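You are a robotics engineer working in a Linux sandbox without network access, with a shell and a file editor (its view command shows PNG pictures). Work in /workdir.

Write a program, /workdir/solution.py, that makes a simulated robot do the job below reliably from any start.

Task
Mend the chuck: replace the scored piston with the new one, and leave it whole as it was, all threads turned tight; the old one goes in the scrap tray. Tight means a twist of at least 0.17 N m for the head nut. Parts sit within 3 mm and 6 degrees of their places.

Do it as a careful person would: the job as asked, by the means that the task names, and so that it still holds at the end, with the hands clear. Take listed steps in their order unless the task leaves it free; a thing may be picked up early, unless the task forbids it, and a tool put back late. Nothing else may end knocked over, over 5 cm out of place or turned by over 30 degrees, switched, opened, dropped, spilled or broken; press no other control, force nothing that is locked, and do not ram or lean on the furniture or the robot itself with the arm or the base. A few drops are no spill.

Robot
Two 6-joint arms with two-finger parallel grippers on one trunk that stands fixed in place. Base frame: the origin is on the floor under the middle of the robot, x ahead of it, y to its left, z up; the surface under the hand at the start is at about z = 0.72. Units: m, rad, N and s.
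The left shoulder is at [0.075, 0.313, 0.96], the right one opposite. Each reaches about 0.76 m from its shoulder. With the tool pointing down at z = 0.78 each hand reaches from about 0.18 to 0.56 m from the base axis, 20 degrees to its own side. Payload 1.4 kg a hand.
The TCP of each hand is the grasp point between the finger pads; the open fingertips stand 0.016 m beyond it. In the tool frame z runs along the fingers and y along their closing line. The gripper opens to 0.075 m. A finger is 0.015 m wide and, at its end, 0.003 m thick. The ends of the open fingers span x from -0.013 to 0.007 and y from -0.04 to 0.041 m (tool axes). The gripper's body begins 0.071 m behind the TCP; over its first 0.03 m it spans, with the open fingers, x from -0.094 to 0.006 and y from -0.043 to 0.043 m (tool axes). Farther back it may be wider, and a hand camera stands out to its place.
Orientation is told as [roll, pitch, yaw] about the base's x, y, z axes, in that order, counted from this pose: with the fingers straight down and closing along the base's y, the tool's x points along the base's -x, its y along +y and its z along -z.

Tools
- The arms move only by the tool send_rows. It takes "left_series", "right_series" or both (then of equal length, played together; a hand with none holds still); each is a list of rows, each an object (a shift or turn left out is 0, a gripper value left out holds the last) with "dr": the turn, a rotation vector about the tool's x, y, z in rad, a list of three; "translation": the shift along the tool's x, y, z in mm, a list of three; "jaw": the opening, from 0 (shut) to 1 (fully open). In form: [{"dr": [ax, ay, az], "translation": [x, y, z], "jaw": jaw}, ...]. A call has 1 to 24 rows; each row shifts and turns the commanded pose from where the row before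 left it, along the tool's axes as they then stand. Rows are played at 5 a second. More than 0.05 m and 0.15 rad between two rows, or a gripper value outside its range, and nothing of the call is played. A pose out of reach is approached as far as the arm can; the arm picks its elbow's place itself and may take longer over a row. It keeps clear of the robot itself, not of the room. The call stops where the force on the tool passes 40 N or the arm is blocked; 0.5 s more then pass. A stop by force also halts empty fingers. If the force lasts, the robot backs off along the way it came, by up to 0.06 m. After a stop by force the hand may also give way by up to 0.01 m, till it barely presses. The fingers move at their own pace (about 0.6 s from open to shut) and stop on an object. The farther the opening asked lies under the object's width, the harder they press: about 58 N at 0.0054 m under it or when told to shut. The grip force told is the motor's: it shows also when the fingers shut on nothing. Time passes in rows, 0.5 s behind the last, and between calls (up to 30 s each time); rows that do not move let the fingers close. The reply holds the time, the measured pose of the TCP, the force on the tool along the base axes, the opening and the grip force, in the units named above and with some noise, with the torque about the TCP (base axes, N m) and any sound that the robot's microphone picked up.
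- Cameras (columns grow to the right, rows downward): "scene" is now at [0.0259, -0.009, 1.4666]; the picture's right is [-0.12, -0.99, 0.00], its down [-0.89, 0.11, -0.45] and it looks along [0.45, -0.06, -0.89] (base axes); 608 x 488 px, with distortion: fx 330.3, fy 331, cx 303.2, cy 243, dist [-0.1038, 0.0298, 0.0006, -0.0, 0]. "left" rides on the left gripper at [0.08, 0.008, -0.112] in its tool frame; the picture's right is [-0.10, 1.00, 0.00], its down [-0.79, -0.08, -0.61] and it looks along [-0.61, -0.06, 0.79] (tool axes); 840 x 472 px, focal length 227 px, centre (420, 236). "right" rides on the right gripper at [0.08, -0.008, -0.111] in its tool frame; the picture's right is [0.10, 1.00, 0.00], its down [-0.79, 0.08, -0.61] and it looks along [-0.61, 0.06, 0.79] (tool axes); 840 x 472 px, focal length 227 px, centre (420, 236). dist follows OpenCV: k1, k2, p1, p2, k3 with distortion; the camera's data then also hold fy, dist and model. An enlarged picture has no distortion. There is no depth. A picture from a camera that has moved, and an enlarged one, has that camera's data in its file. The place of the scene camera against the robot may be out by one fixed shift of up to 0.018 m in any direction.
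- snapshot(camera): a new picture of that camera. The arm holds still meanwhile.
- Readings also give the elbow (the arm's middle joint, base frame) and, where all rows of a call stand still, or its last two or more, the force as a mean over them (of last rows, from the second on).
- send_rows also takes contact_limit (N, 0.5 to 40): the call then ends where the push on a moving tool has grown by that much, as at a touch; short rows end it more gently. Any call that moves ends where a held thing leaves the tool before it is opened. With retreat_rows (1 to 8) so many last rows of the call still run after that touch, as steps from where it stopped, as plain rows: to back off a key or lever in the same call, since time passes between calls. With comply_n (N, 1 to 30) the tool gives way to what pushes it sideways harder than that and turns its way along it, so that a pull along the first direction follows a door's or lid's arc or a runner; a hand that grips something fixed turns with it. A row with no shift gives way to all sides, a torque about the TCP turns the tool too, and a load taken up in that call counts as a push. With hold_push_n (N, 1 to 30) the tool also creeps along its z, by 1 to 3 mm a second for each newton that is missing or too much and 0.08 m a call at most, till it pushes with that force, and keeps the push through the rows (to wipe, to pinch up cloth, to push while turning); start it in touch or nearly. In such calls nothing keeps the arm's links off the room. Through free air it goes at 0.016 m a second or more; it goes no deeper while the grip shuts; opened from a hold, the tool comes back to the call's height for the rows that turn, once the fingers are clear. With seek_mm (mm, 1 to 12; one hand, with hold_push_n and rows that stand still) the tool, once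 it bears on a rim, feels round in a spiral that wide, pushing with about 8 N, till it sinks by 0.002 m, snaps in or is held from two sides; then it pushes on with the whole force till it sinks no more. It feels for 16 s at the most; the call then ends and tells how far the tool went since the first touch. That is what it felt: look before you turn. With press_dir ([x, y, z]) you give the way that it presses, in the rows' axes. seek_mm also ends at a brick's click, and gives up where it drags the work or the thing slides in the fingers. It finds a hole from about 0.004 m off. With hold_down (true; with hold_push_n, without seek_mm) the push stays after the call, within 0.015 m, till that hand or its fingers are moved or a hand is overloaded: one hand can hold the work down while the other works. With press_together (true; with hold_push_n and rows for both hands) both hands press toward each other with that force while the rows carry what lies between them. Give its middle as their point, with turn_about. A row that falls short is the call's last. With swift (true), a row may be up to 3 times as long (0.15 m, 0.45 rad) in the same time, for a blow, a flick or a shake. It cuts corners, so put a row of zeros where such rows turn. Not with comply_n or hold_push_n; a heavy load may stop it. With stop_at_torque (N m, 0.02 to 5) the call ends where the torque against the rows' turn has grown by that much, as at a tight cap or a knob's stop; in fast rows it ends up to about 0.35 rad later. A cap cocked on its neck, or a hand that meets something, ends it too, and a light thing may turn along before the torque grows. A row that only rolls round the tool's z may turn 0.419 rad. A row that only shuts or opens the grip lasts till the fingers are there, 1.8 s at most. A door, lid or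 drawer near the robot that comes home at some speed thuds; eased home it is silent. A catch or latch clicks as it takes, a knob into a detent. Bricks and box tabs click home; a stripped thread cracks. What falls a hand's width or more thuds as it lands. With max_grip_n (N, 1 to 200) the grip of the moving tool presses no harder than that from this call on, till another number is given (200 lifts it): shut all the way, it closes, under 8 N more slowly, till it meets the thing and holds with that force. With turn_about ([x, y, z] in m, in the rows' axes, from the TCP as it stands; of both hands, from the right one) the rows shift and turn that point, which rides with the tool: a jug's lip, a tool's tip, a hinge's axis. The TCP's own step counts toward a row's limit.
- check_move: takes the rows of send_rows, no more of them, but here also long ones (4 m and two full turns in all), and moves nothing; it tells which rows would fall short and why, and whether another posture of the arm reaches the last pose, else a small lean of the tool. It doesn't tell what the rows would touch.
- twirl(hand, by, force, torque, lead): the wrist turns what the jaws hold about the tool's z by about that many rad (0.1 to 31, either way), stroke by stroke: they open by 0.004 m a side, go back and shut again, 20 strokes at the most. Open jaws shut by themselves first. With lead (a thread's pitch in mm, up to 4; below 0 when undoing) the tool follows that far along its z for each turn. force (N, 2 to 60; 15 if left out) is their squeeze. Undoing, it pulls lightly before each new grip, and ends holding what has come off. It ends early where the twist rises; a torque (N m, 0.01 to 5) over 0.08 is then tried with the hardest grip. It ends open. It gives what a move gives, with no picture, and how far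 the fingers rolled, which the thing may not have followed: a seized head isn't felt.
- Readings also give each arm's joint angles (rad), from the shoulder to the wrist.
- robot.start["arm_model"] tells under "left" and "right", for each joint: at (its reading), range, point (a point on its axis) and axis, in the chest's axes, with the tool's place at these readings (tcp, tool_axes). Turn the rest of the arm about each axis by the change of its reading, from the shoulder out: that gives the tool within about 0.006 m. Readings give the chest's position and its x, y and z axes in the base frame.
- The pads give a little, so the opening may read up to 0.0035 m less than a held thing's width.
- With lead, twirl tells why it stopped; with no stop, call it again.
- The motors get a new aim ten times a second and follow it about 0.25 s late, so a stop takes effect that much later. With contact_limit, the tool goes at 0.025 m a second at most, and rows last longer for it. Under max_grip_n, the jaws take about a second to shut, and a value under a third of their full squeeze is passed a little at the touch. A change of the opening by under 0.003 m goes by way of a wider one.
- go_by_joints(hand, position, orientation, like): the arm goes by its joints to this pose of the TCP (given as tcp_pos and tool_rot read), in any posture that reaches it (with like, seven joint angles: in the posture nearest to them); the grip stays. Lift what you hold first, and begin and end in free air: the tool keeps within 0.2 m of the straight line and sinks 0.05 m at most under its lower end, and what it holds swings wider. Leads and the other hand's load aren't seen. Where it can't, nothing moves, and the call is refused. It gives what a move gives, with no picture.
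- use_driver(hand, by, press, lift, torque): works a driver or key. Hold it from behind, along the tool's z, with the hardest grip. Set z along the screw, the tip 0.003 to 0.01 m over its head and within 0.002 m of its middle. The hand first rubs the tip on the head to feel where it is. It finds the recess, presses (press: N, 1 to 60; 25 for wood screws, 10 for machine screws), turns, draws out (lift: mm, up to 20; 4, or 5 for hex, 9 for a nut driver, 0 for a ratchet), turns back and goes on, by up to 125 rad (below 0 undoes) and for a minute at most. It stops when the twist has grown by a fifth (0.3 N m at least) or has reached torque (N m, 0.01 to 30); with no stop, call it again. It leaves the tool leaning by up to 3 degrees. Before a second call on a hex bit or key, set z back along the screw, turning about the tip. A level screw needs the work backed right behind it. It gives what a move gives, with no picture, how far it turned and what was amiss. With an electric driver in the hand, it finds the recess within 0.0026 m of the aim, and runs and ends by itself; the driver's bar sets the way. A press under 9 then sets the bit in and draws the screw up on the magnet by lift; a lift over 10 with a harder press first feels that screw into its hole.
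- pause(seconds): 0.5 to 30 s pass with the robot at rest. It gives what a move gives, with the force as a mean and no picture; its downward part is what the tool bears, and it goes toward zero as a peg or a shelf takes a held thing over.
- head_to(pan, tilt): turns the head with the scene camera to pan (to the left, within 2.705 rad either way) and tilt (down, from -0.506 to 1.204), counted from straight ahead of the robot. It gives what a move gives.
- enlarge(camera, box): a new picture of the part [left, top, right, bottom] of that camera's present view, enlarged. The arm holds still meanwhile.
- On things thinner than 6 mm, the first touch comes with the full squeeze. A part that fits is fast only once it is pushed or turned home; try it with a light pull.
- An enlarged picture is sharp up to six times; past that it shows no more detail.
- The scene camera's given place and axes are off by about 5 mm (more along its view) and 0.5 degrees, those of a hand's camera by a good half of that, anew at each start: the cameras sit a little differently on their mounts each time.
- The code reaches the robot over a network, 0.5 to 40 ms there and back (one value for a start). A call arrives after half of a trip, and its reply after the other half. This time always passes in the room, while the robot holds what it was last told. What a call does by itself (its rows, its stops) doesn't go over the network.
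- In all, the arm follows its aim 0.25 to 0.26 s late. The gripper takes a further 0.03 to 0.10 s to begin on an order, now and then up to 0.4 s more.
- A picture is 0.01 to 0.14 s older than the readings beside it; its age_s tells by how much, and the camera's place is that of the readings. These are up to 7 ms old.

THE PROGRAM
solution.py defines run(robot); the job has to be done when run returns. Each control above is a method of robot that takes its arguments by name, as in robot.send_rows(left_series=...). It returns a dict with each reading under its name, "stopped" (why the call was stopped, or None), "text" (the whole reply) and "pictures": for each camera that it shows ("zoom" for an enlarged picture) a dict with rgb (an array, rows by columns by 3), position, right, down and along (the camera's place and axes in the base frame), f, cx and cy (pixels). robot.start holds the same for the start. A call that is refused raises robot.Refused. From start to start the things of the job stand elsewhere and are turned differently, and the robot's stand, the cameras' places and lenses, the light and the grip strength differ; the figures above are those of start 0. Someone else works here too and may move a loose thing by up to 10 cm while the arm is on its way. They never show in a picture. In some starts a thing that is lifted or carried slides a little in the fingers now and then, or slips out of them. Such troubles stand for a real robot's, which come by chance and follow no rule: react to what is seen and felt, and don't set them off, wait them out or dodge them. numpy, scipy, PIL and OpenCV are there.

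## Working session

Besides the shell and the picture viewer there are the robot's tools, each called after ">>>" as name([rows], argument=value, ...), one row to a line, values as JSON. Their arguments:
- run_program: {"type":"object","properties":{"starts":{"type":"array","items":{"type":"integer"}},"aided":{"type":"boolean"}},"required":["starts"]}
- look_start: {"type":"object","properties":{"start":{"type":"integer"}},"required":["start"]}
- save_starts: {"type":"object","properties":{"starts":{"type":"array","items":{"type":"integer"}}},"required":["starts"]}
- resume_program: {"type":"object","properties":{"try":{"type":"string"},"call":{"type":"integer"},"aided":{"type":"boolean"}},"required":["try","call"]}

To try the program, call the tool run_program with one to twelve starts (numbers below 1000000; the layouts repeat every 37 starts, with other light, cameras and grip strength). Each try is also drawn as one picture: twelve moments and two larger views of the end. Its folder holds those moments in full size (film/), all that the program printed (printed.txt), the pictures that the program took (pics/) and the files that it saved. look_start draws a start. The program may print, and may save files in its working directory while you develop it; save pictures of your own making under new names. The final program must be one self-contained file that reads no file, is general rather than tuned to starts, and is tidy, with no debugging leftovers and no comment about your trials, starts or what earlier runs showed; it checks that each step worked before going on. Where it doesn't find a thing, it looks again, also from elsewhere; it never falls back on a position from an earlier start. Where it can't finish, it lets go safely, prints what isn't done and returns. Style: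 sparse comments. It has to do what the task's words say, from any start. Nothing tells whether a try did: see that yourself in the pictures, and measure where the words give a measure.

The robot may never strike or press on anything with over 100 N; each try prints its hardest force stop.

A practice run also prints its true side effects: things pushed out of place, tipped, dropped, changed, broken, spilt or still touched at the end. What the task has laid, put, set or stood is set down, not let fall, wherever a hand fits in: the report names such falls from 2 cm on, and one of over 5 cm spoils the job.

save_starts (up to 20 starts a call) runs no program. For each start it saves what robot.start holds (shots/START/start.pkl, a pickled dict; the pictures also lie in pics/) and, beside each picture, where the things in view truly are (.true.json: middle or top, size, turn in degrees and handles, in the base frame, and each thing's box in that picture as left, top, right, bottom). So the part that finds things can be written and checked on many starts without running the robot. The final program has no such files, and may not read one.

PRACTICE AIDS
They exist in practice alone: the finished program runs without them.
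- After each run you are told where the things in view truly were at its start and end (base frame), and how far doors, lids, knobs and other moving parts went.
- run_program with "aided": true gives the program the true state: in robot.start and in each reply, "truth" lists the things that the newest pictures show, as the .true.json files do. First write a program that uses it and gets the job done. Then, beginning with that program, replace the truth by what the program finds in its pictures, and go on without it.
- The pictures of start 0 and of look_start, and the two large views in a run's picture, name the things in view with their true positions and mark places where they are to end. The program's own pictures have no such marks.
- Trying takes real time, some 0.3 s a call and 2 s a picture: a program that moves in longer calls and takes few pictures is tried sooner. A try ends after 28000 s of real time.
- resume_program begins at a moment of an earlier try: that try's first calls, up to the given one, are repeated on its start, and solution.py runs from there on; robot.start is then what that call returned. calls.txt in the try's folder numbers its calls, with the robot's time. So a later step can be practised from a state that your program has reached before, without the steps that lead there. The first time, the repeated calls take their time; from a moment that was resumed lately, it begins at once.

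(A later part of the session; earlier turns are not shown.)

```bash
cd /workdir && ls && wc -l src/* exp/log.py mock.py && cat mk.sh && cat src/a_geom.py src/c_kin.py
```

```text
cal6.pkl
cmdlog.py
dev.py
ed.py
exp
finger.pkl
lg.py
mk.sh
mock.py
model0.py
mont.py
moved.py
pic.py
pics
pre.py
replay.py
runs
s14.pkl
shots
solution.py
src
start0
t1.py
t10.py
t11.py
t12.py
t13.py
t14.py
t15.py
t16.py
t17.py
t18.py
t19.py
t2.py
t20.py
t3.py
t4.py
t5.py
t6.py
t7.py
t8.py
t9.py
tab.py
   92 src/a_geom.py
   75 src/b2_parts.py
  270 src/b_vision.py
   52 src/c_kin.py
  243 src/d_arm.py
   93 src/e_scene.py
  258 src/f_bench.py
  526 src/g_job.py
   39 exp/log.py
   48 mock.py
 1696 total
#!/bin/bash
for f in src/a_geom.py src/b_vision.py src/b2_parts.py src/c_kin.py src/d_arm.py src/e_scene.py src/f_bench.py src/g_job.py exp/log.py "$@"; do cat $f; echo; echo; done > solution.py
import cv2
import numpy as np
from scipy.spatial.transform import Rotation

# Lengths are in mm and poses are 4x4 matrices; the robot's metres are converted at its calls.
DOWN = np.diag([-1.0, 1.0, -1.0])
UP = np.array([0.0, 0.0, 1.0])
DEG = np.pi / 180


def rot(vector):
    return cv2.Rodrigues(np.array(vector, float))[0]


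def rotvec(matrix):
    return Rotation.from_matrix(matrix).as_rotvec()


def pose(position=(0, 0, 0), axes=None):
    T = np.eye(4)
    T[:3, 3] = position
    if axes is not None:
        T[:3, :3] = axes
    return T


def upright(position, yaw=0.0):
    return pose(position, rot(UP * yaw))


def inv(T):
    return pose(-T[:3, :3].T @ T[:3, 3], T[:3, :3].T)


def apply(T, points):
    return np.asarray(points, float) @ T[:3, :3].T + T[:3, 3]


def nudged(T, step):
    """T shifted by step[:3] and turned about its own origin by step[3:], in the outer axes."""
    return pose(T[:3, 3] + step[:3], rot(step[3:]) @ T[:3, :3])


def gap(A, B):
    """The step that nudges B to A."""
    return np.r_[A[:3, 3] - B[:3, 3], rotvec(A[:3, :3] @ B[:3, :3].T)]


def lever(arm):
    """Tells a step about one point as a step about another, which lies this far from it."""
    carry = np.eye(6)
    carry[:3, 3:] = np.cross(np.eye(3), arm).T
    return carry


def raised(T, height):
    return pose(T[:3, 3] + UP * height, T[:3, :3])


def norm(v):
    return np.linalg.norm(v, axis=-1)


def wrap(angle, period=2 * np.pi):
    return (angle + period / 2) % period - period / 2


def yaw_of(T):
    return np.arctan2(T[1, 0], T[0, 0])


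def heading(tool):
    """The yaw of a hand, whatever its lean."""
    return np.arctan2(-tool[0, 1], tool[1, 1])


def tilt_of(T):
    return np.arccos(np.clip(T[2, 2], -1, 1))


def between(A, B, pace, spin):
    """Poses on the straight way from A to B, at most these mm and rad apart."""
    step = gap(B, A)
    n = int(max(norm(step[:3]) / pace, norm(step[3:]) / spin)) + 1
    return [nudged(A, step * (k + 1) / n) for k in range(n)]


def eased(path):
    """The same path with a gentle start and end, so that the soft arm does not swing."""
    n = len(path)
    at = np.convolve(np.clip(np.arange(-4, n + 4), 0, n - 1), np.ones(5) / 5, 'valid')
    return list(np.array([np.interp(at, np.arange(n), column) for column in np.transpose(path)]).T)
# ---------------------------------------------------------------- kinematics

class Chain:
    """An arm's six joints, as the robot's own model tells them."""
    JOINTS = [0, 1, 3, 4, 5, 6]

    def __init__(self, start, side):
        model = start['arm_model'][side]
        chest = pose(np.array(start['chest position']) * 1000)
        self.at, self.range = np.array(model['at'])[self.JOINTS], np.array(model['range'])[self.JOINTS]
        self.points = apply(chest, np.array(model['point'])[self.JOINTS] * 1000)
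        axes = np.array(model['axis'])[self.JOINTS]
        self.axes = axes / norm(axes)[:, None]
        tool_axes = Rotation.from_matrix(np.array(model['tool_axes']).T).as_matrix()
        self.tool = chest @ pose(np.array(model['tcp']) * 1000, tool_axes)

    def frames(self, q):
        """The tool's pose, and a point on each joint's axis with its direction."""
        T, points, axes = np.eye(4), [], []
        for p, a, turn in zip(self.points, self.axes, q - self.at):
            points.append(apply(T, p))
            axes.append(T[:3, :3] @ a)
            R = rot(a * turn)
            T = T @ pose(p - R @ p, R)
        return T @ self.tool, np.array(points), np.array(axes)

    def forward(self, q):
        T, points, axes = self.frames(q)
        return T, np.c_[np.cross(axes, T[:3, 3] - points), axes].T

    def solve(self, goal, q):
        """The joint angles that come nearest to a pose of the tool, and whether they reach it."""
        weight = np.r_[1, 1, 1, 200, 200, 200.0]
        for _ in range(15):
            T, J = self.forward(q)
            miss, J = gap(goal, T) * weight, J * weight[:, None]
            if norm(miss) < 0.05:
                return q, True
            step = np.linalg.solve(J.T @ J + 20 * np.eye(6), J.T @ miss)
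            q = np.clip(q + step / max(1, abs(step).max() / 0.5), *self.range.T)
        return q, False

    def guess(self, goal):
        """Joint angles to start solving from: the arm points at the wrist, with the elbow up."""
        wrist = apply(goal, (-44, 0, -170)) - self.points[0]
        bearing = np.arctan2(wrist[1], wrist[0])
        roll = np.clip(wrap(heading(goal) - bearing), *self.range[5])
        return np.array([-bearing, 0.8, 1.2, 1.0, np.pi / 2, roll])

    def room(self, q):
        """How far the joints are from their ends, and the elbow from being stretched."""
        return min((q - self.range[:, 0]).min(), (self.range[:, 1] - q).min(), (q[2] - 0.3) / 3)
```

```bash
cd /workdir && cat src/d_arm.py && cat mock.py && cat exp/log.py exp/e10.py
```

```text
# ---------------------------------------------------------------- an arm

MOUNTS = {'left': pose((80.1, 7.85, -111.1), rot(np.radians([-28.45, -31.38, 91.75]))),
          'right': pose((80.1, -7.85, -111.1), rot(np.radians([-30.57, -27.75, 81.09])))}
OPEN = 75.0


class Trouble(Exception):
    """A step did not work."""


def hand(tip, yaw, lean=0.0):
    """The tool's pose with its fingertips at this point, leaning towards its camera's side."""
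    axes = rot(UP * yaw) @ DOWN @ rot((0, -lean, 0))
    return pose(np.array(tip) + UP * 2.5 * abs(np.sin(lean)), axes) @ pose((-6 * np.sin(lean), 0, -TIP))


class Arm:
    """Moves a hand to true poses, learning from its camera how far the motors' readings are out."""
    PLAY = np.radians([0.145, 0, 0, 0, 0.06, 0.02])
    STICK = np.radians([0.07, 0.28, 0.15, 0.11, 0.09, 0.17])
    DRAG = np.radians([0.14, 0.11, 0.11, 0.22, 0.22, 0.04])
    TRIM = np.r_[[8.0] * 3, [1.2 * DEG] * 3]
    STRIDE = np.array([0.1, 0.1, 0.15, 0.2, 0.25, 0.5])
    SPRING = 1000 * np.array([80, 80, 80, 10, 10, 10.0])
    MIDDLE = np.array([0.35, 0.6, 1.5, 1.1, 1.57, 0.0])
    # The joints' offsets and their change with the angle, sag, the base's shift and tilt, the tool's shift and turn.
    DOUBT = np.r_[[0.8 * DEG] * 3, [2.5 * DEG] * 3, [0.4 * DEG] * 6, [0.6 * DEG] * 3, 16, 16, 6, [0.8 * DEG] * 2, [0.5] * 3, [0.1 * DEG] * 3]
    USUAL = np.r_[[0] * 12, [1.4 * DEG] * 3, [0] * 11]

    def __init__(self, robot, side):
        self.robot, self.side = robot, side
        self.chain, self.mount = Chain(robot.start, side), MOUNTS[side]
        self.lens = robot.start['pictures'][side]
        middle = hand(self.chain.points[0] * (0, 0.5, 0) + (375, 0, 800), 0)
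        on_average = self.error_terms(self.chain.solve(middle, self.chain.guess(middle))[0])[:3] / [[7], [7], [2]]
        self.info, self.pull = np.diag(1 / self.DOUBT ** 2) + on_average.T @ on_average, self.USUAL / self.DOUBT ** 2
        self.errors = np.linalg.solve(self.info, self.pull)
        self.links = self.chain.at
        self.fix_at, self.fix_rest = self.chain.tool, np.zeros(6)
        self.take(robot.start)
        self.told_mount = inv(self.read) @ camera_pose(self.lens)
        self.aim, self.trim, self.push = self.read, np.zeros(6), 0.0
        self.part, self.sighted, self.parked = None, False, False

    def take(self, reply):
        told = {key[len(self.side) + 1:]: value for key, value in reply.items() if key.startswith(self.side + '_')}
        self.read = pose(np.array(told['tcp_pos']) * 1000, Rotation.from_euler('xyz', told['tool_rot']).as_matrix() @ DOWN)
        self.q = np.array(told['joint angles'])[Chain.JOINTS]
        self.links = np.clip(self.links, self.q - self.PLAY, self.q + self.PLAY)
        self.force, self.moment = np.array(told['force']), np.array(told['moment'])
        self.width, self.squeeze = told['grip_width'] * 1000, told['finger_force']

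    def error_terms(self, q):
        T, points, axes = self.chain.frames(q)
        J = np.c_[np.cross(axes, T[:3, 3] - points), axes].T
        load = (np.cross(apply(T, (-44, 0, -130)) - points, -UP) * axes).sum(1) / 1000
        base = lever(T[:3, 3] - points[0])[:, :5]
        return np.hstack([J, J * np.sin(q - self.MIDDLE), (J * load)[:, 1:4], base, np.kron(np.eye(2), T[:3, :3])])

    def error(self, read, q):
        away = gap(read, self.fix_at)
        fresh = np.exp(-(norm(away[:3]) / 100) ** 2 - (norm(away[3:]) / 0.8) ** 2)
        return self.error_terms(q) @ self.errors + fresh * self.fix_rest

    @property
    def T(self):
        """The best guess of the tool's true pose."""
        return nudged(self.read, self.error(self.read, self.q) + self.chain.forward(self.q)[1] @ (self.links - self.q))

    def learn(self, true, doubt):
        terms = self.error_terms(self.q)
        seen = gap(true, self.read) - terms[:, :6] @ (self.links - self.q)
        scatter = np.linalg.inv(stiffness(0.55, 0.1))
        away = gap(self.read, self.fix_at)
        news = np.clip(norm(away[:3]) / 30 + norm(away[3:]) / 0.3, 0.1, 1)
        weight = news * np.linalg.inv(doubt + scatter)
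        self.info += terms.T @ weight @ terms
        self.pull += terms.T @ weight @ seen
        self.errors = np.linalg.solve(self.info, self.pull)
        self.fix_at, self.fix_rest = self.read, scatter @ np.linalg.solve(doubt + scatter, seen - terms @ self.errors)

    def doubt(self):
        terms = self.error_terms(self.q)
        return terms @ np.linalg.solve(self.info, terms.T) + np.linalg.inv(stiffness(1.0, 0.25))

    def joints_for(self, goal, q=None):
        """The joint angles at which the tool truly has this pose, or None if it is out of reach."""
        if q is None:
            q = self.chain.solve(goal, self.chain.guess(goal))[0]
        read = goal
        for _ in range(3):
            read = nudged(goal, -self.error(read, q))
            q, reached = self.chain.solve(read, q)
        return q if reached else None

    def room(self, *goals):
        """The least room that the joints have left at these poses; below zero if one is out of reach."""
        least, q = np.pi, None
        for goal in goals:
            q = self.joints_for(goal, q)
            if q is None:
                return -1.0
            least = min(least, self.chain.room(q))
        return least

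    def bearing(self, point):
        return np.arctan2(*(point - self.chain.points[0])[1::-1])

    def play(self, aims, jaw=None, rest=0, **options):
        """Send the aim through these poses, one row each."""
        rows, last = [], self.aim
        for aim in aims:
            step = inv(last) @ aim
            rows.append({'translation': step[:3, 3].tolist(), 'dr': rotvec(step[:3, :3]).tolist()})
            last = aim
        rows += [{'translation': [0, 0, 0]} for _ in range(rest)]
        if jaw is not None:
            rows[0]['jaw'] = float(np.clip(jaw / OPEN, 0, 1))
        for first in range(0, len(rows), 24):
            reply = self.robot.send_rows(**{self.side + '_series': rows[first:first + 24]}, **options)
            self.take(reply)
            if reply['stopped'] or 'out of reach' in reply['text']:
                self.aim, self.trim, self.push = self.read, np.zeros(6), 0.0
                raise Trouble(f"the {self.side} arm stopped: {reply['stopped'] or 'out of reach'}")
            self.aim = ([self.aim] + aims)[:first + 25][-1]

    def steady(self):
        """Wait for the arm to stop swinging."""
        for _ in range(6):
            before = self.read
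            self.play([], rest=1)
            if norm(gap(self.read, before)[:3]) < 0.5:
                break

    def steer(self, path, push=0.0, **options):
        """Lead the joints along a path, aiming ahead of each by what friction, load and a push hold back."""
        aims, run = [self.aim], np.zeros(6)
        for last, q, down in zip(path, path[1:], np.linspace(self.push, push, len(path))[1:]):
            run = np.where(run * (q - last) < 0, np.clip(run, -0.05 * DEG, 0.05 * DEG), run) + q - last
            ahead = (self.STICK + self.PLAY) * np.clip(run / (0.05 * DEG), -1, 1) + self.DRAG * np.tanh(run / (1.5 * DEG))
            ahead += self.chain.forward(q)[1][2] * ((self.part.weight if self.part else 0) - down) / self.SPRING
            aims += between(aims[-1], nudged(self.chain.frames(q + ahead)[0], self.trim), 48, 0.44 if options.get('swift') else 0.148)
        self.push = push
        self.play(aims[1:], **options)
        if self.q[2] < 45 * DEG:
            self.steady()

    def line(self, goals, pace, spin=0.13, start=None):
        """The joints' path along straight lines through these true poses."""
        poses = [self.T if start is None else start]
        for goal in goals:
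            poses += between(poses[-1], goal, pace, spin)
        path = [self.chain.solve(self.read, self.q)[0] + self.links - self.q if start is None else self.posture(start)]
        for A, B in zip(poses, poses[1:]):
            q = self.posture(B, path[-1])
            n = int(max(abs(q - path[-1]) / self.STRIDE)) + 1
            path += [self.posture(nudged(A, gap(B, A) * k / n), q) for k in range(1, n)] + [q]
        return path

    def posture(self, goal, q=None):
        q = self.joints_for(goal, q)
        if q is None:
            raise Trouble(f'the {self.side} hand does not reach its goal')
        return q

    def go(self, *goals, pace=10.0, spin=0.13, **options):
        self.steer(self.line(goals, pace, spin), **options)

    def arc(self, a, b):
        """The joints' shortest path from one posture to another."""
        step = gap(self.chain.frames(b)[0], self.chain.frames(a)[0])
        n = int(max(norm(step[:3]) / 30, norm(step[3:]) / 0.12, abs(b - a).max() / 0.14)) + 1
        return list(np.linspace(a, b, n + 1))

    def true_pose(self, q):
        read = self.chain.frames(q)[0]
        return nudged(read, self.error(read, q))

    def settle(self, goal, within=0.6, tries=8, pace=10.0):
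        """In free air, work against friction and load until the tool rests at the goal."""
        trim = self.trim
        for k in range(tries + 1):
            miss, limit = gap(self.T, goal), within * (1 + k / tries)
            if k:
                size = np.r_[miss[:3] / 3, miss[3:] / (0.8 * DEG)] ** 2
                step = np.clip(miss * (0.15 + 0.7 * size / (1 + size)), -self.TRIM / 2, self.TRIM / 2)
                self.trim = np.clip(self.trim - step, -self.TRIM, self.TRIM)
            if norm(miss[:2]) < limit and abs(miss[2]) < 0.5 + limit and norm(miss[3:]) < 1.5 * limit * DEG:
                return
            if k > 4 and norm(miss[:3]) > 5:
                show(self, 'BLOCKED %s' % (miss / U))  #D
                self.trim = trim
                raise Trouble(f'something is in the way of the {self.side} hand')
            if k < tries:
                self.go(goal, pace=pace)
        print('  unsettled', len(self.robot.log), miss / U)  #D

    def jaws(self, width, **options):
        self.play([], jaw=width, rest=1, **options)

    def still_picture(self, box):
        """An enlarged picture, taken anew if the arm has swayed since it was last read."""
        for _ in range(4):
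            picture = self.robot.enlarge(camera=self.side, box=box)['pictures']['zoom']
            sway = gap(camera_pose(picture) @ inv(self.told_mount), self.read)
            self.told_mount = inv(self.read) @ camera_pose(picture)
            if norm(sway[:3]) < 1.6:
                break
            print('  sway', sway / U)  #D
            self.steady()
        return picture

    def look(self, points, margin=6):
        """An enlarged picture of these points from the hand's camera, or None if they are out of its view."""
        p = apply(inv(self.T @ self.mount), points)
        pixels = p[:, :2] / np.maximum(p[:, 2:], 10) * self.lens['f'] + (self.lens['cx'], self.lens['cy'])
        low, high = np.maximum(pixels.min(0) - margin, 0), np.minimum(pixels.max(0) + margin, self.lens['rgb'].shape[1::-1])
        if np.any(high - low < 12):
            return None
        shot = Shot(self.still_picture([int(v) for v in (*low, *high)]), self.mount)
        shot.width = self.width
        finger = np.vstack([(-45, 0, -50), FINGER, (7, 25, -75), (-45, 0, -75)]) + (0, self.width / 2, 0)
        palm = np.array([(-45, -75, -18), (-45, 75, -18), (10, 75, -160), (10, -75, -160)])
        for outline in (finger, finger * (1, -1, 1), palm):
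            cv2.fillPoly(shot.hidden, [shot.project(outline).astype(np.int32)], 1)
        shot.hidden = cv2.dilate(shot.hidden, np.ones((9, 9), np.uint8))
        shot.T = self.T @ self.mount
        return shot

    def find_mount(self):
        """Measure where the camera sits from the fingers that it sees."""
        shots = []
        for width in (20, OPEN):
            self.jaws(width)
            shot = self.look(apply(self.T, [(6, y, z) for y in (-48, 48) for z in (22, -40)]))
            shot.T, shot.hidden = self.mount, shot.hidden * 0
            shots.append(shot)
        fit = Fit(shots, FINGER, np.eye(4), stiffness(4, 0.3), search=9, slack=3, trace=FingerOutline)
        print('mount', fit.score, gap(fit.T, np.eye(4)) / U)  #D
        if fit.score > 0.5:
            self.mount = inv(fit.T) @ self.mount
        return fit.score > 0.5
"""Kinematic stand-in with stubbed hand vision: catches crashes and planning failures."""
from replay import *
import time
m=types.ModuleType('sol'); sys.modules['sol']=m; exec(compile(open('/workdir/solution.py').read(),'solution.py','exec'),m.__dict__)
globals().update({k:v for k,v in m.__dict__.items() if not k.startswith('__') and k not in('run',)})
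class Mock:
    Refused=Tape.Refused
    def __init__(s,j,last):
        s.j=j; s.last=dict(last); s.start=j.robot.start; s.t=0; s.aim={a.side:a.aim for a in j.arms}; s.w={a.side:75. for a in j.arms}; s.q={a.side:a.q for a in j.arms}; s.turn={n:0. for n in j.nuts}; s.grab=None
    def send_rows(s,**k):
        for a in s.j.arms:
            rows=k.get(a.side+'_series')
            if not rows: continue
            assert len(rows)<=24
            for r in rows:
                f=3 if k.get('swift') else 1; assert norm(np.array(r['translation'],float))<=50*f and norm(np.array(r.get('dr',[0,0,0]),float))<=.15*f
                old=s.aim[a.side]; T=s.aim[a.side]=old@pose(r['translation'],rot(r.get('dr',[0,0,0]))); s.t+=.2
                s.q[a.side],ok=a.chain.solve(T,s.q[a.side])
                if not ok: print('MOCK out of reach')
                tip=apply(nudged(T,a.error(T,s.q[a.side])),UP*TIP)
                if s.grab: s.turn[s.grab]=max(s.turn[s.grab]+wrap(heading(T)-heading(old)),-9 if s.hard else min(0,s.turn[s.grab]))
                if 'jaw' in r:
                    s.grab=None; s.w[a.side]=r['jaw']*75; s.hard=k.get('max_grip_n',200)>50
                    if r['jaw']==0:
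                        p=min((p for p in s.j.parts if p.T is not None),key=lambda p:norm(apply(p.T,UP*p.grip)-tip)+30*(p.seated and p not in s.j.nuts and p is not s.j.stack()[1])); s.w[a.side]=p.width-1.3
                        if p in s.j.nuts and p.seated: s.grab=p
            s.t+=.5; T=s.aim[a.side]; true=nudged(T,a.error(T,s.q[a.side])); mz=.1
            if a.part:
                P=true@a.part.in_hand; z=s.j.floor_at(P[:3,3])[2]
                if s.j.chuck.covers(P[:3,3]): z=TABLE+a.part.seat[2]+5*(a.part in s.j.nuts)
                if a.part in s.j.nuts and P[2,3]<z and z>800 and not s.grab: s.grab=a.part; s.turn[a.part]=38
                T=raised(T,max(0,z-P[2,3]))
            if s.grab and s.turn[s.grab]<37.9: T=raised(T,min(0,TABLE+108-apply(true,UP*TIP)[2])); mz+=max(0,-s.turn[s.grab])*.7+.1*(s.turn[s.grab]<0)
            s.last.update({a.side+'_tcp_pos':T[:3,3]/1000,a.side+'_tool_rot':Rotation.from_matrix(T[:3,:3]@DOWN).as_euler('xyz'),a.side+'_joint angles':np.insert(a.chain.solve(T,s.q[a.side])[0],2,0),a.side+'_grip_width':s.w[a.side]/1000,a.side+'_moment':[0,0,mz]})
        return dict(s.last,stopped=None,text='',t=s.t)
def go(run):
    t=Tape(run); spy=m.Spy(t); j=m.Repair(spy)
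    old=m.again(spy,run+'/s0')[0]; spy.log=[]
    for a in j.arms: a.take(t.tape[1][3]); a.aim=a.read; a.parked=True
    for n in('survey','bare','blocked'): setattr(j,n,getattr(old,n))
    for a,b in zip([j.chuck,j.scrap,j.stock,*j.parts],[old.chuck,old.scrap,old.stock,*old.parts]): a.T=b.T
    j.arm=j.arms[old.arms.index(old.arm)]; j.keep_place(j.gasket); j.keep_place(j.head)
    spy.r=Mock(j,t.tape[1][3])
    for n in('fix','see','see_held','see_on_chuck'): setattr(j,n,lambda *a:True)
    for a in j.arms: a.find_mount=lambda:True
    for k,s in enumerate(j.steps()[1:]): print('STEP',k,s[0].__name__,[p.name for p in s[1:]],spy.r.t,time.process_time()); j.persist(*s)
    print('DONE',run,spy.r.t)
if __name__=='__main__': go(sys.argv[1])
import pickle, time, os, sys, types
np.set_printoptions(precision=2,suppress=True,linewidth=200,legacy='1.25')
U=np.array([1,1,1,DEG,DEG,DEG])
START=int(os.getcwd().split('start')[-1]) if '_start' in os.getcwd() else -1
class Spy:
    def __init__(s,robot): s.r=robot; s.start=robot.start; s.Refused=robot.Refused; s.log=[]; s.truth=robot.start.get('truth')
    def __getattr__(s,name):
        def f(**k):
            r=getattr(s.r,name)(**k); s.last=r; s.truth=r.get('truth')
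            s.log.append((len(s.log)+1,name,k,{a:b for a,b in r.items() if a!='pictures'}))
            extra=[l for l in r['text'].split('\n') if l and not l.startswith(('left_','right_','t:','chest','head pan','left joints','right joints','taken')) and 'times; it has' not in l]
            if (extra and name not in('enlarge','snapshot')) or r['stopped']: print('   #',len(s.log),name,r.get('t'),extra)
            return r
        return f
def show(a,tag=''):
    print(len(a.robot.log),tag,'T',a.T[:3,3].round(1),'aim-read',(gap(a.aim,a.read)/U).round(1),'F',a.force,'M',a.moment,'w %.1f %.0f'%(a.width,a.squeeze))
def truth(robot,*names):
    print('   TRUTH',[(t['name'],t.get('centre'),t.get('yaw'),t.get('tilt')) for t in robot.truth or [] if any(n in t['name'] for n in names)])
def run(robot):
    s=Spy(robot); old=sys.stdout; sys.stdout=open('out.txt','w',buffering=1); pickle.dump(robot.start,open('start.pkl','wb'))
    try: exp(s); print('DONE',file=old)
    except Exception as e:
        import traceback; print('CRASH',traceback.format_exc()); print('CRASH',repr(e),file=old)
    finally: pickle.dump(s.log,open('log.pkl','wb')); sys.stdout=old
def _mod():
    m=types.ModuleType('sol'); sys.modules['sol']=m
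    for k,v in list(globals().items()):
        if isinstance(v,type) and v.__module__ in('<run_path>','sol','__main__'): v.__module__='sol'; setattr(m,k,v)
def keep(a,name,*more):
    _mod(); r=a.robot
    class P(pickle.Pickler):
        def persistent_id(s,o): return 'robot' if o is r else None
    with open(name+'.pkl','wb') as f: P(f).dump((len(r.log),a,more))
def again(robot,path):
    _mod()
    class P(pickle.Unpickler):
        def persistent_load(s,o): return robot
    n,a,more=P(open('/workdir/runs/'+path+'.pkl','rb')).load(); robot.log=[None]*n
    return (a,*more)
def strip_test(j):
    j.look_round(); j.wake(j.arm); a=j.arm; nut=j.nuts[0]; stud=nut.T[:3,3]; lean,first,last=j.sweep(nut)
    j.take_hold(nut,last-.3,lean)
    for k in range(90):
        a.play([upright(stud,-(1 if k<15 else 2)*DEG)@pose(-stud)@a.aim],rest=2); show(a,'tighten %d'%k); truth(j.robot,'nut')
    a.go(a.T); a.jaws(44); j.park_both()
def exp(robot):
    j=Repair(robot)
    if START==43: return strip_test(j)
    for k,s in enumerate(j.steps()):
        print('STEP',k,s[0].__name__,[p.name for p in s[1:]],'call',len(robot.log),'cpu %.0f'%time.process_time()); j.persist(*s)
        if k in(0,5,6,10): keep(j,'s%d'%k)
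```

```bash
cd /workdir && cat src/e_scene.py src/f_bench.py
```

```text
# ---------------------------------------------------------------- the table from above

CELL = 4.0
CORNER = np.array([0.0, -760.0])
GRID = CORNER + CELL * np.stack(np.mgrid[0:240, 0:380], -1)
ON_TABLE = stiffness((30, 30, 1.5), (0.2, 0.2, 20))


def from_above(shot, image, height=0.0):
    points = np.dstack([GRID, np.full(GRID.shape[:2], TABLE + height)])
    pixels = shot.project(points)
    return (sample(image.astype(np.float32), pixels) > 0.5) & shot.shows(pixels, 1)


def lookup(chart, points):
    at = np.clip(np.round((np.asarray(points)[..., :2] - CORNER) / CELL).astype(int), 0, np.array(chart.shape) - 1)
    return chart[at[..., 0], at[..., 1]]


def share(chart, size):
    return cv2.blur(chart.astype(np.float32), (int(size / CELL) | 1,) * 2)


def inset(chart):
    """For each cell of a region, how far it lies from the region's edge."""
    return CELL * cv2.distanceTransform(chart.astype(np.uint8), cv2.DIST_L2, 5)


def largest(mask, weight=None):
    labels = cv2.connectedComponents(mask.astype(np.uint8), connectivity=4)[1]
    sizes = np.bincount(labels.ravel(), (mask if weight is None else mask * weight).ravel())
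    return mask & (labels == sizes.argmax())


def peaks(chart, apart, count):
    chart = chart.copy()
    for _ in range(count):
        at = GRID[np.unravel_index(chart.argmax(), chart.shape)]
        if chart.max() <= 0.02:
            return
        chart[norm(GRID - at) < apart] = 0
        yield at


class Survey:
    """What a wide shot tells of the table: where its top is bare, and where things of some colour stand."""

    def __init__(self, shot):
        self.shot, soft = shot, shot.soft(0.7)
        pixels = np.stack(np.meshgrid(*map(np.arange, shot.size)), -1)
        level = shot.on_level(pixels, TABLE)
        ahead = (level[..., 0] > 220) & (norm(level[..., :2] - (330, 0)) < 380) & (shot.rays(pixels)[..., 2] < 0)
        calm = norm(np.concatenate(np.gradient(soft * (1, 0.5, 0.5), axis=(0, 1)), -1)) < 0.022
        light = soft[..., 0] > np.median(soft[ahead, 0] if ahead.any() else 0) - 0.5
        bare = largest(calm & light, ahead)
        self.tone = soft - (np.median(soft[bare & ahead], 0) if np.any(bare & ahead) else 0)
        bare = largest(bare & (abs(self.tone[..., 1]) < 0.09) & (abs(self.tone[..., 2] - 0.05) < 0.15), ahead)
        self.bare = from_above(shot, cv2.dilate(bare.astype(np.uint8), np.ones((3, 3), np.uint8)))
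        top = np.zeros(self.bare.shape, np.uint8)
        if self.bare.any():
            cv2.fillConvexPoly(top, cv2.convexHull(np.argwhere(self.bare)[:, ::-1].astype(np.int32)), 1)
        self.top = top > 0

    def places(self, stuff):
        """Likely places, the best first, of the dark chuck or of a red or blue tray."""
        light, red, yellow = np.moveaxis(self.tone, -1, 0)
        mask, height = {'black': ((light < -0.5) & (abs(red) < 0.55) & (yellow > -0.8), 50),
                        'red': (red > 0.9, 15), 'blue': ((yellow < -0.8) & (red < -0.3), 6)}[stuff]
        found = from_above(self.shot, mask, height) & (inset(self.top) > height)
        return [np.r_[at, TABLE] for at in peaks(share(share(found, 90), 60) * share(self.bare, 220), 110, 4)]


def turns(count, period=np.pi):
    return [upright((0, 0, 0), period * k / count) for k in range(count)]


def hunt(shot, solids, places, rests, reach, others=(), prior=ON_TABLE, grain=1.5):
    """The best fit of a body that lies in one of these ways, within reach of one of these places."""
    found = []
    for place in places:
        scale = shot.f / max(apply(inv(shot.T), place)[2], 50.0)
        for rest in rests:
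            T = pose(place) @ rest
            outline = Outline(shot, solids, T, others)
            if len(outline.points) >= 25:
                shifts, scores = outline.scan(shot, reach * scale, max(2, int(grain * scale)))
                middle = apply(T, outline.points.mean(0))
                there = shot.on_level(shot.project(middle) + shifts[scores.argmax()], middle[2])
                found.append((scores.max(), pose(there - middle) @ T))
    found.sort(key=lambda item: -item[0])
    fits = [Fit([shot], solids, T, prior, others, slack=1.5 * grain) for _, T in found[:6]]
    fits = [Fit([shot], solids, fit.T, prior, others) for fit in fits]
    return max(fits, key=lambda fit: fit.score * fit.count / (fit.count + 10), default=None)
# ---------------------------------------------------------------- what stands on the bench

class Thing:
    def __init__(self, name, solids):
        self.name, self.solids, self.round = name, solids, is_round(solids)
        hull = np.vstack([solid.hull() for solid in solids])
        self.low, self.high = hull.min(0) * (1, 1, 0), hull.max(0)
        self.T, self.yaw, self.seated, self.last = None, 0.0, False, np.zeros(3)

    def lost(self, how):
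        self.last, self.T, self.seated = self.T[:3, 3], None, False
        return Trouble(f'the {self.name} {how}')

    def corners(self, margin=0.0):
        return np.array(np.meshgrid(*zip(self.low - margin, self.high + margin))).reshape(3, -1).T

    def depth_of(self, points):
        """How deep each point lies in the thing's box; below zero outside."""
        p = apply(inv(self.T), points)
        return np.minimum(p - self.low, self.high - p).min(-1)

    def covers(self, point, margin=0.0):
        return np.all(abs(apply(inv(self.T), np.r_[point[:2], TABLE])[:2]) < self.high[:2] + margin)

    def stands_at(self, T):
        """Of the two ways round in which an oblong thing may stand, take the one nearer to how it last stood."""
        self.yaw += wrap(yaw_of(T) - self.yaw, np.pi)
        self.T = upright(T[:3, 3], self.yaw)


class Part(Thing):
    """A part of the chuck. It starts to engage at entry above its seat; grip is where the fingertips go."""

    def __init__(self, name, solids, seat, entry, width, grip, leans, weight=0.4):
        super().__init__(name, solids)
        self.seat, self.entry, self.width, self.grip, self.weight = np.array(seat, float), entry, width, grip, weight
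        self.leans, self.seated, self.in_hand = np.radians(leans), True, None
        self.fitted = [solid.moved(self.seat) for solid in solids]

    def fills(self, arm):
        return abs(arm.width + 1.3 - self.width) < 3


class Bench:
    """Keeps track of where things are, from the cameras."""

    def __init__(self, robot):
        self.robot = robot
        self.arms = [Arm(robot, side) for side in ('left', 'right')]
        self.chuck = Thing('chuck', BODY)
        self.scrap, self.stock = Thing('scrap tray', tray('red', 130, 110, 25)), Thing('blue tray', tray('blue', 120, 100, 11))
        self.nuts = [Part('head nut', NUT, (x, y, 97), 8, 24.5, 6, (0, 12, 22, 32, 40)) for x, y in STUDS]
        self.head = Part('jaw head', HEAD, (0, 0, 71), 34, 45, 6, (0, 12, -12, 24, -24, 36), 2.0)
        self.bush = Part('guide bush', BUSH, (0, 0, 66.5), 23.5, 26, 6.5, (8, 18, 28, 38))
        self.gasket = Part('gasket', GASKET, (0, 0, 66), 39, 48, 0, (0, 12, -12, 24, -24, 36))
        self.old = Part('scored piston', piston('rust', 'black'), (0, 0, 46), 20, 10, 24, (15, 0, 28, 40, 48))
        self.new = Part('new piston', piston('mirror', 'ring'), (0, 0, 46), 20, 10, 24, (15, 0, 28, 40, 48))
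        self.new.seated = False
        self.parts = [*self.nuts, self.head, self.bush, self.gasket, self.old, self.new]
        self.gaze, self.lift = tuple(robot.start['head pan, tilt']), 0.0
        self.arm = self.survey = self.bare = self.blocked = None
        self.kept = {}

    def things(self, *but):
        for arm in self.arms:
            if arm.part:
                arm.part.T = arm.T @ arm.part.in_hand
                arm.part.yaw = yaw_of(arm.part.T)
        return [t for t in (self.chuck, self.scrap, self.stock, *self.parts) if t.T is not None and t not in but]

    def bodies(self, *but):
        return [(thing.solids, thing.T) for thing in self.things(*but)]

    def stack(self):
        return [self.chuck] + [part for part in self.parts if part.seated]

    def stack_solids(self):
        return BODY + [solid for part in self.stack()[1:] for solid in part.fitted]

    def seat_of(self, part):
        return self.chuck.T @ pose(part.seat)

    def floor_at(self, point):
        trays = [t for t in (self.scrap, self.stock) if t.T is not None]
        return np.r_[point[:2], TABLE + 4 * any(t.covers(point) for t in trays)]

    # The scene camera

    def scene_shot(self, points=None):
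        lens = self.robot.start['pictures']['scene']
        size = np.array(lens['rgb'].shape[1::-1])
        low, high = np.zeros(2), size
        if points is not None:
            p = apply(inv(self.survey.shot.T), points)
            flat = p[:, :2] / np.maximum(p[:, 2:], 50)
            k1, k2 = lens.get('dist', (0, 0))[:2]
            r2 = np.minimum((flat ** 2).sum(1, keepdims=True), 2)
            pixels = flat * (1 + k1 * r2 + k2 * r2 ** 2) * lens['f'] + (lens['cx'], lens['cy'])
            low = np.clip(pixels.min(0), 0, size - 40)
            high = np.clip(pixels.max(0), low + 40, size)
        shot = Shot(self.robot.enlarge(camera='scene', box=[int(v) for v in (*low, *high)])['pictures']['zoom'])
        shot.T = raised(shot.T, self.lift)
        return shot

    def scene_view(self, place, radius):
        return self.scene_shot([place + (radius * a, radius * b, 20) for a, b in SIGNS])

    def surveys(self):
        """Wide views of the table, the head turning to another side for each."""
        pan, tilt = self.robot.start['head pan, tilt']
        for gaze in ((pan, tilt), (pan - 0.45, 1.0), (pan + 0.45, 1.0)):
            if gaze != self.gaze:
                self.robot.head_to(pan=gaze[0], tilt=gaze[1])
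                self.gaze = gaze
            self.survey = Survey(self.scene_shot())
            yield self.survey

    def find_chuck(self):
        for survey in self.surveys():
            for place in survey.places('black'):
                fit = hunt(self.scene_view(place, 150), self.stack_solids(), [place], turns(30, 2 * np.pi), 75,
                           prior=stiffness(30, (0.3, 0.3, 20)), grain=3)
                print('chuck?', place, fit and (fit.score, fit.T[:3, 3], yaw_of(fit.T) / DEG))  #D
                if fit and fit.score > 0.55:
                    self.lift += TABLE - fit.T[2, 3]
                    self.chuck.T = upright((*fit.T[:2, 3], TABLE), yaw_of(fit.T))
                    for part in self.stack()[1:]:
                        part.T = self.seat_of(part)
                    return
        raise Trouble('the chuck is not in sight')

    def find_tray(self, thing, surveys):
        for survey in surveys:
            for place in survey.places(thing.solids[0].stuff)[:2]:
                fit = hunt(self.scene_view(place, 130), thing.solids, [place], turns(18), 55, self.bodies(thing), grain=2.5)
                print(thing.name, place, fit and (fit.score, fit.T[:3, 3], yaw_of(fit.T) / DEG))  #D
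                if fit and fit.score > 0.33:
                    thing.T = upright((*fit.T[:2, 3], TABLE), yaw_of(fit.T))
                    return True
        return False

    def shadow(self, things, margin):
        """The cells of the table that these things hide from the scene camera."""
        chart = np.zeros(GRID.shape[:2], np.uint8)
        for thing in things:
            ground = self.survey.shot.on_level(self.survey.shot.project(apply(thing.T, thing.corners(margin))), TABLE)
            cv2.fillConvexPoly(chart, cv2.convexHull(((ground[:, 1::-1] - CORNER[::-1]) / CELL).astype(np.int32)), 1)
        return chart > 0

    def map_table(self):
        """Chart where there is table under the known things, and where unknown things may stand in the hands' way."""
        self.bare = self.survey.bare | (self.shadow(self.things(), 25) & self.survey.top)
        self.bare = cv2.morphologyEx(self.bare.astype(np.uint8), cv2.MORPH_CLOSE, np.ones((4, 4), np.uint8)) > 0
        shoulders = [(arm.chain.points[0][:2] - CORNER) / CELL for arm in self.arms]
        between_us = np.zeros(self.bare.shape, np.uint8)
        cv2.fillConvexPoly(between_us, cv2.convexHull(np.vstack([np.argwhere(self.bare), shoulders])[:, ::-1].astype(np.int32)), 1)
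        free = self.bare | ((between_us > 0) & ((inset(self.survey.top) < 12) | (GRID[..., 0] < 240)))
        self.blocked = inset(~free)

    def find_part(self, part):
        """Look for a loose part all over the table, beginning where it was last seen."""
        for survey in self.surveys():
            known = [thing for thing in self.things(part) if thing not in (self.scrap, self.stock)]
            odd = ~survey.bare & (inset(survey.top) > 8) & ~self.shadow(known, -8) & (inset(~survey.bare) < 90)
            odd &= (share(survey.bare, 100) > 0.5) | self.shadow(self.things(part), 40)
            odd &= np.min([norm(GRID - arm.chain.points[0][:2]) for arm in self.arms], 0) < 680
            places = [self.floor_at(at) for at in GRID[::8, ::8][share(odd, 36)[::8, ::8] > 0.04]]
            places.sort(key=lambda place: norm(place - part.last))
            best = (0.0, None)
            while places and best[0] < 0.65:
                middle = np.mean([p for p in places if norm(p - places[0]) < 160], 0)
                near = [abs(p - middle).max() < 100 or p is places[0] for p in places]
                fit = hunt(self.scene_view(middle, 130), part.solids, [p for p, n in zip(places, near) if n],
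                           turns(1 if part.round else 18), 26, self.bodies(part))
                places = [p for p, n in zip(places, near) if not n]
                print(part.name, fit and (round(fit.score, 2), fit.count, fit.T[:3, 3].round()))  #D
                if fit and fit.score > best[0] and not self.taken(part, fit.T):
                    best = fit.score, fit.T
            if best[0] > 0.5:
                part.stands_at(upright(self.floor_at(best[1][:3, 3]), yaw_of(best[1])))
                return
        raise Trouble(f'the {part.name} is not in sight')

    # The hands' cameras

    def fix(self, arm):
        """Learn the hand's true pose from how its camera sees the chuck."""
        T, C = arm.T, self.chuck.T
        carry = lever(C[:3, 3] - T[:3, 3])
        doubt = carry @ arm.doubt() @ carry.T
        search = np.clip(2 * np.sqrt(np.trace(doubt[:3, :3])), 8, 70)
        shot = arm.look(apply(C, self.chuck.corners(search / 2) + UP * 5))
        if shot is None:
            return False
        solids, others, prior = self.stack_solids(), self.bodies(*self.stack()), np.linalg.inv(4 * doubt)
        fit = Fit([shot], solids, C, prior, others)
        if fit.score < 0.6:
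            wide = Fit([shot], solids, C, prior, others, search=search, slack=4)
            fit = max(fit, Fit([shot], solids, wide.T, prior, others), key=lambda f: f.score)
        true, back = C @ inv(fit.T) @ arm.T, np.linalg.inv(carry)
        print('  fix', len(self.robot.log), '%.2f %d' % (fit.score, fit.count), gap(true, arm.T) / U)  #D
        if fit.score < 0.55 or fit.count < 120:
            return False
        arm.learn(true, back @ np.linalg.inv(fit.info / 4 + stiffness(50, 20)) @ back.T)
        return True

    def see(self, arm, thing, reach):
        """Find a thing that stands within reach of where it was last seen."""
        shot = arm.look(apply(thing.T, thing.corners(6) + reach * np.sign(thing.corners()) * (1, 1, 0)))
        if shot is None:
            return False
        steps = np.arange(-(reach // 32), reach // 32 + 1) * 32
        places = [self.floor_at(thing.T[:2, 3] + (x, y)) - UP * 4 * (thing is self.scrap) for x in steps for y in steps]
        rests = [upright((0, 0, 0), yaw_of(thing.T)) @ T for T in turns(1 if thing.round or reach < 32 else 18)]
        prior, others = stiffness((30, 30, 0.03 if thing in self.nuts else 4), (0.1, 0.1, 20)), self.bodies(thing)
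        for height in (0,) if thing in self.nuts else (0, 9, -9):
            fit = hunt(shot, thing.solids, [place + UP * height for place in places], rests, min(reach, 24), others, prior)
            print('  see', len(self.robot.log), thing.name, reach, height, fit and ('%.2f %d' % (fit.score, fit.count), fit.T[:3, 3], gap(fit.T, thing.T) / U))  #D
            if fit and fit.score > (0.36 if thing is self.scrap else 0.48) and not self.taken(thing, fit.T):
                thing.stands_at(fit.T)
                return True
        return False

    def taken(self, thing, T):
        return thing in self.parts and any(norm(other.T[:3, 3] - T[:3, 3]) < 15 for other in self.things(thing) if other in self.parts)

    def see_on_chuck(self, arm, part):
        """Whether the camera shows a part on its seat or on its way there."""
        self.fix(arm)
        seat = self.seat_of(part)
        shot = arm.look(apply(seat, np.vstack([part.corners(8), part.corners() + UP * part.entry])))
        prior = stiffness((0.05, 0.05, 3), 0.1) if part.round else stiffness(2, 1)
        for height in np.arange(0, part.entry, 3) if shot else ():
            fit = Fit([shot], part.solids, raised(seat, height), prior, self.bodies(part))
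            print('  sits', len(self.robot.log), part.name, '%.2f %d' % (fit.score, fit.count), gap(fit.T, seat) / U)  #D
            if fit.score > (0.38 if part is self.bush else 0.5):
                part.T, part.seated = raised(seat, fit.T[2, 3] - seat[2, 3]), True
                return True
        return False

    def is_home(self, part):
        return part.seated and part.T[2, 3] < self.seat_of(part)[2, 3] + 2.2

    def see_held(self, arm):
        """Measure how the part sits between the fingers; tells how far it has slid."""
        part = arm.part
        shot = arm.look(apply(arm.T @ part.in_hand, part.corners(14)))
        others = self.bodies(part)
        axes = np.kron(np.eye(2), arm.T[:3, :3])
        firm = stiffness((2, 2, 0.03 if part in self.nuts else 0.5), 0.1 if part.round else 1)
        fit = Fit([shot], part.solids, part.T, axes @ firm @ axes.T, others)
        loose = Fit([shot], part.solids, part.T, axes @ stiffness((2, 0.3, 6), (0.3, 4, 0.3)) @ axes.T, others, search=10, slack=3)
        loose = Fit([shot], part.solids, loose.T, axes @ stiffness((2, 0.3, 2), (0.3, 2, 0.3)) @ axes.T, others)
        print('  held', len(self.robot.log), part.name, *['%.2f %d %s' % (f.score, f.count, (axes.T @ gap(f.T, part.T) / U).round(1)) for f in (fit, loose)])  #D
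        if loose.score > fit.score + 0.08:
            fit = loose
        if fit.score > 0.42:
            part.in_hand = inv(arm.T) @ fit.T
```

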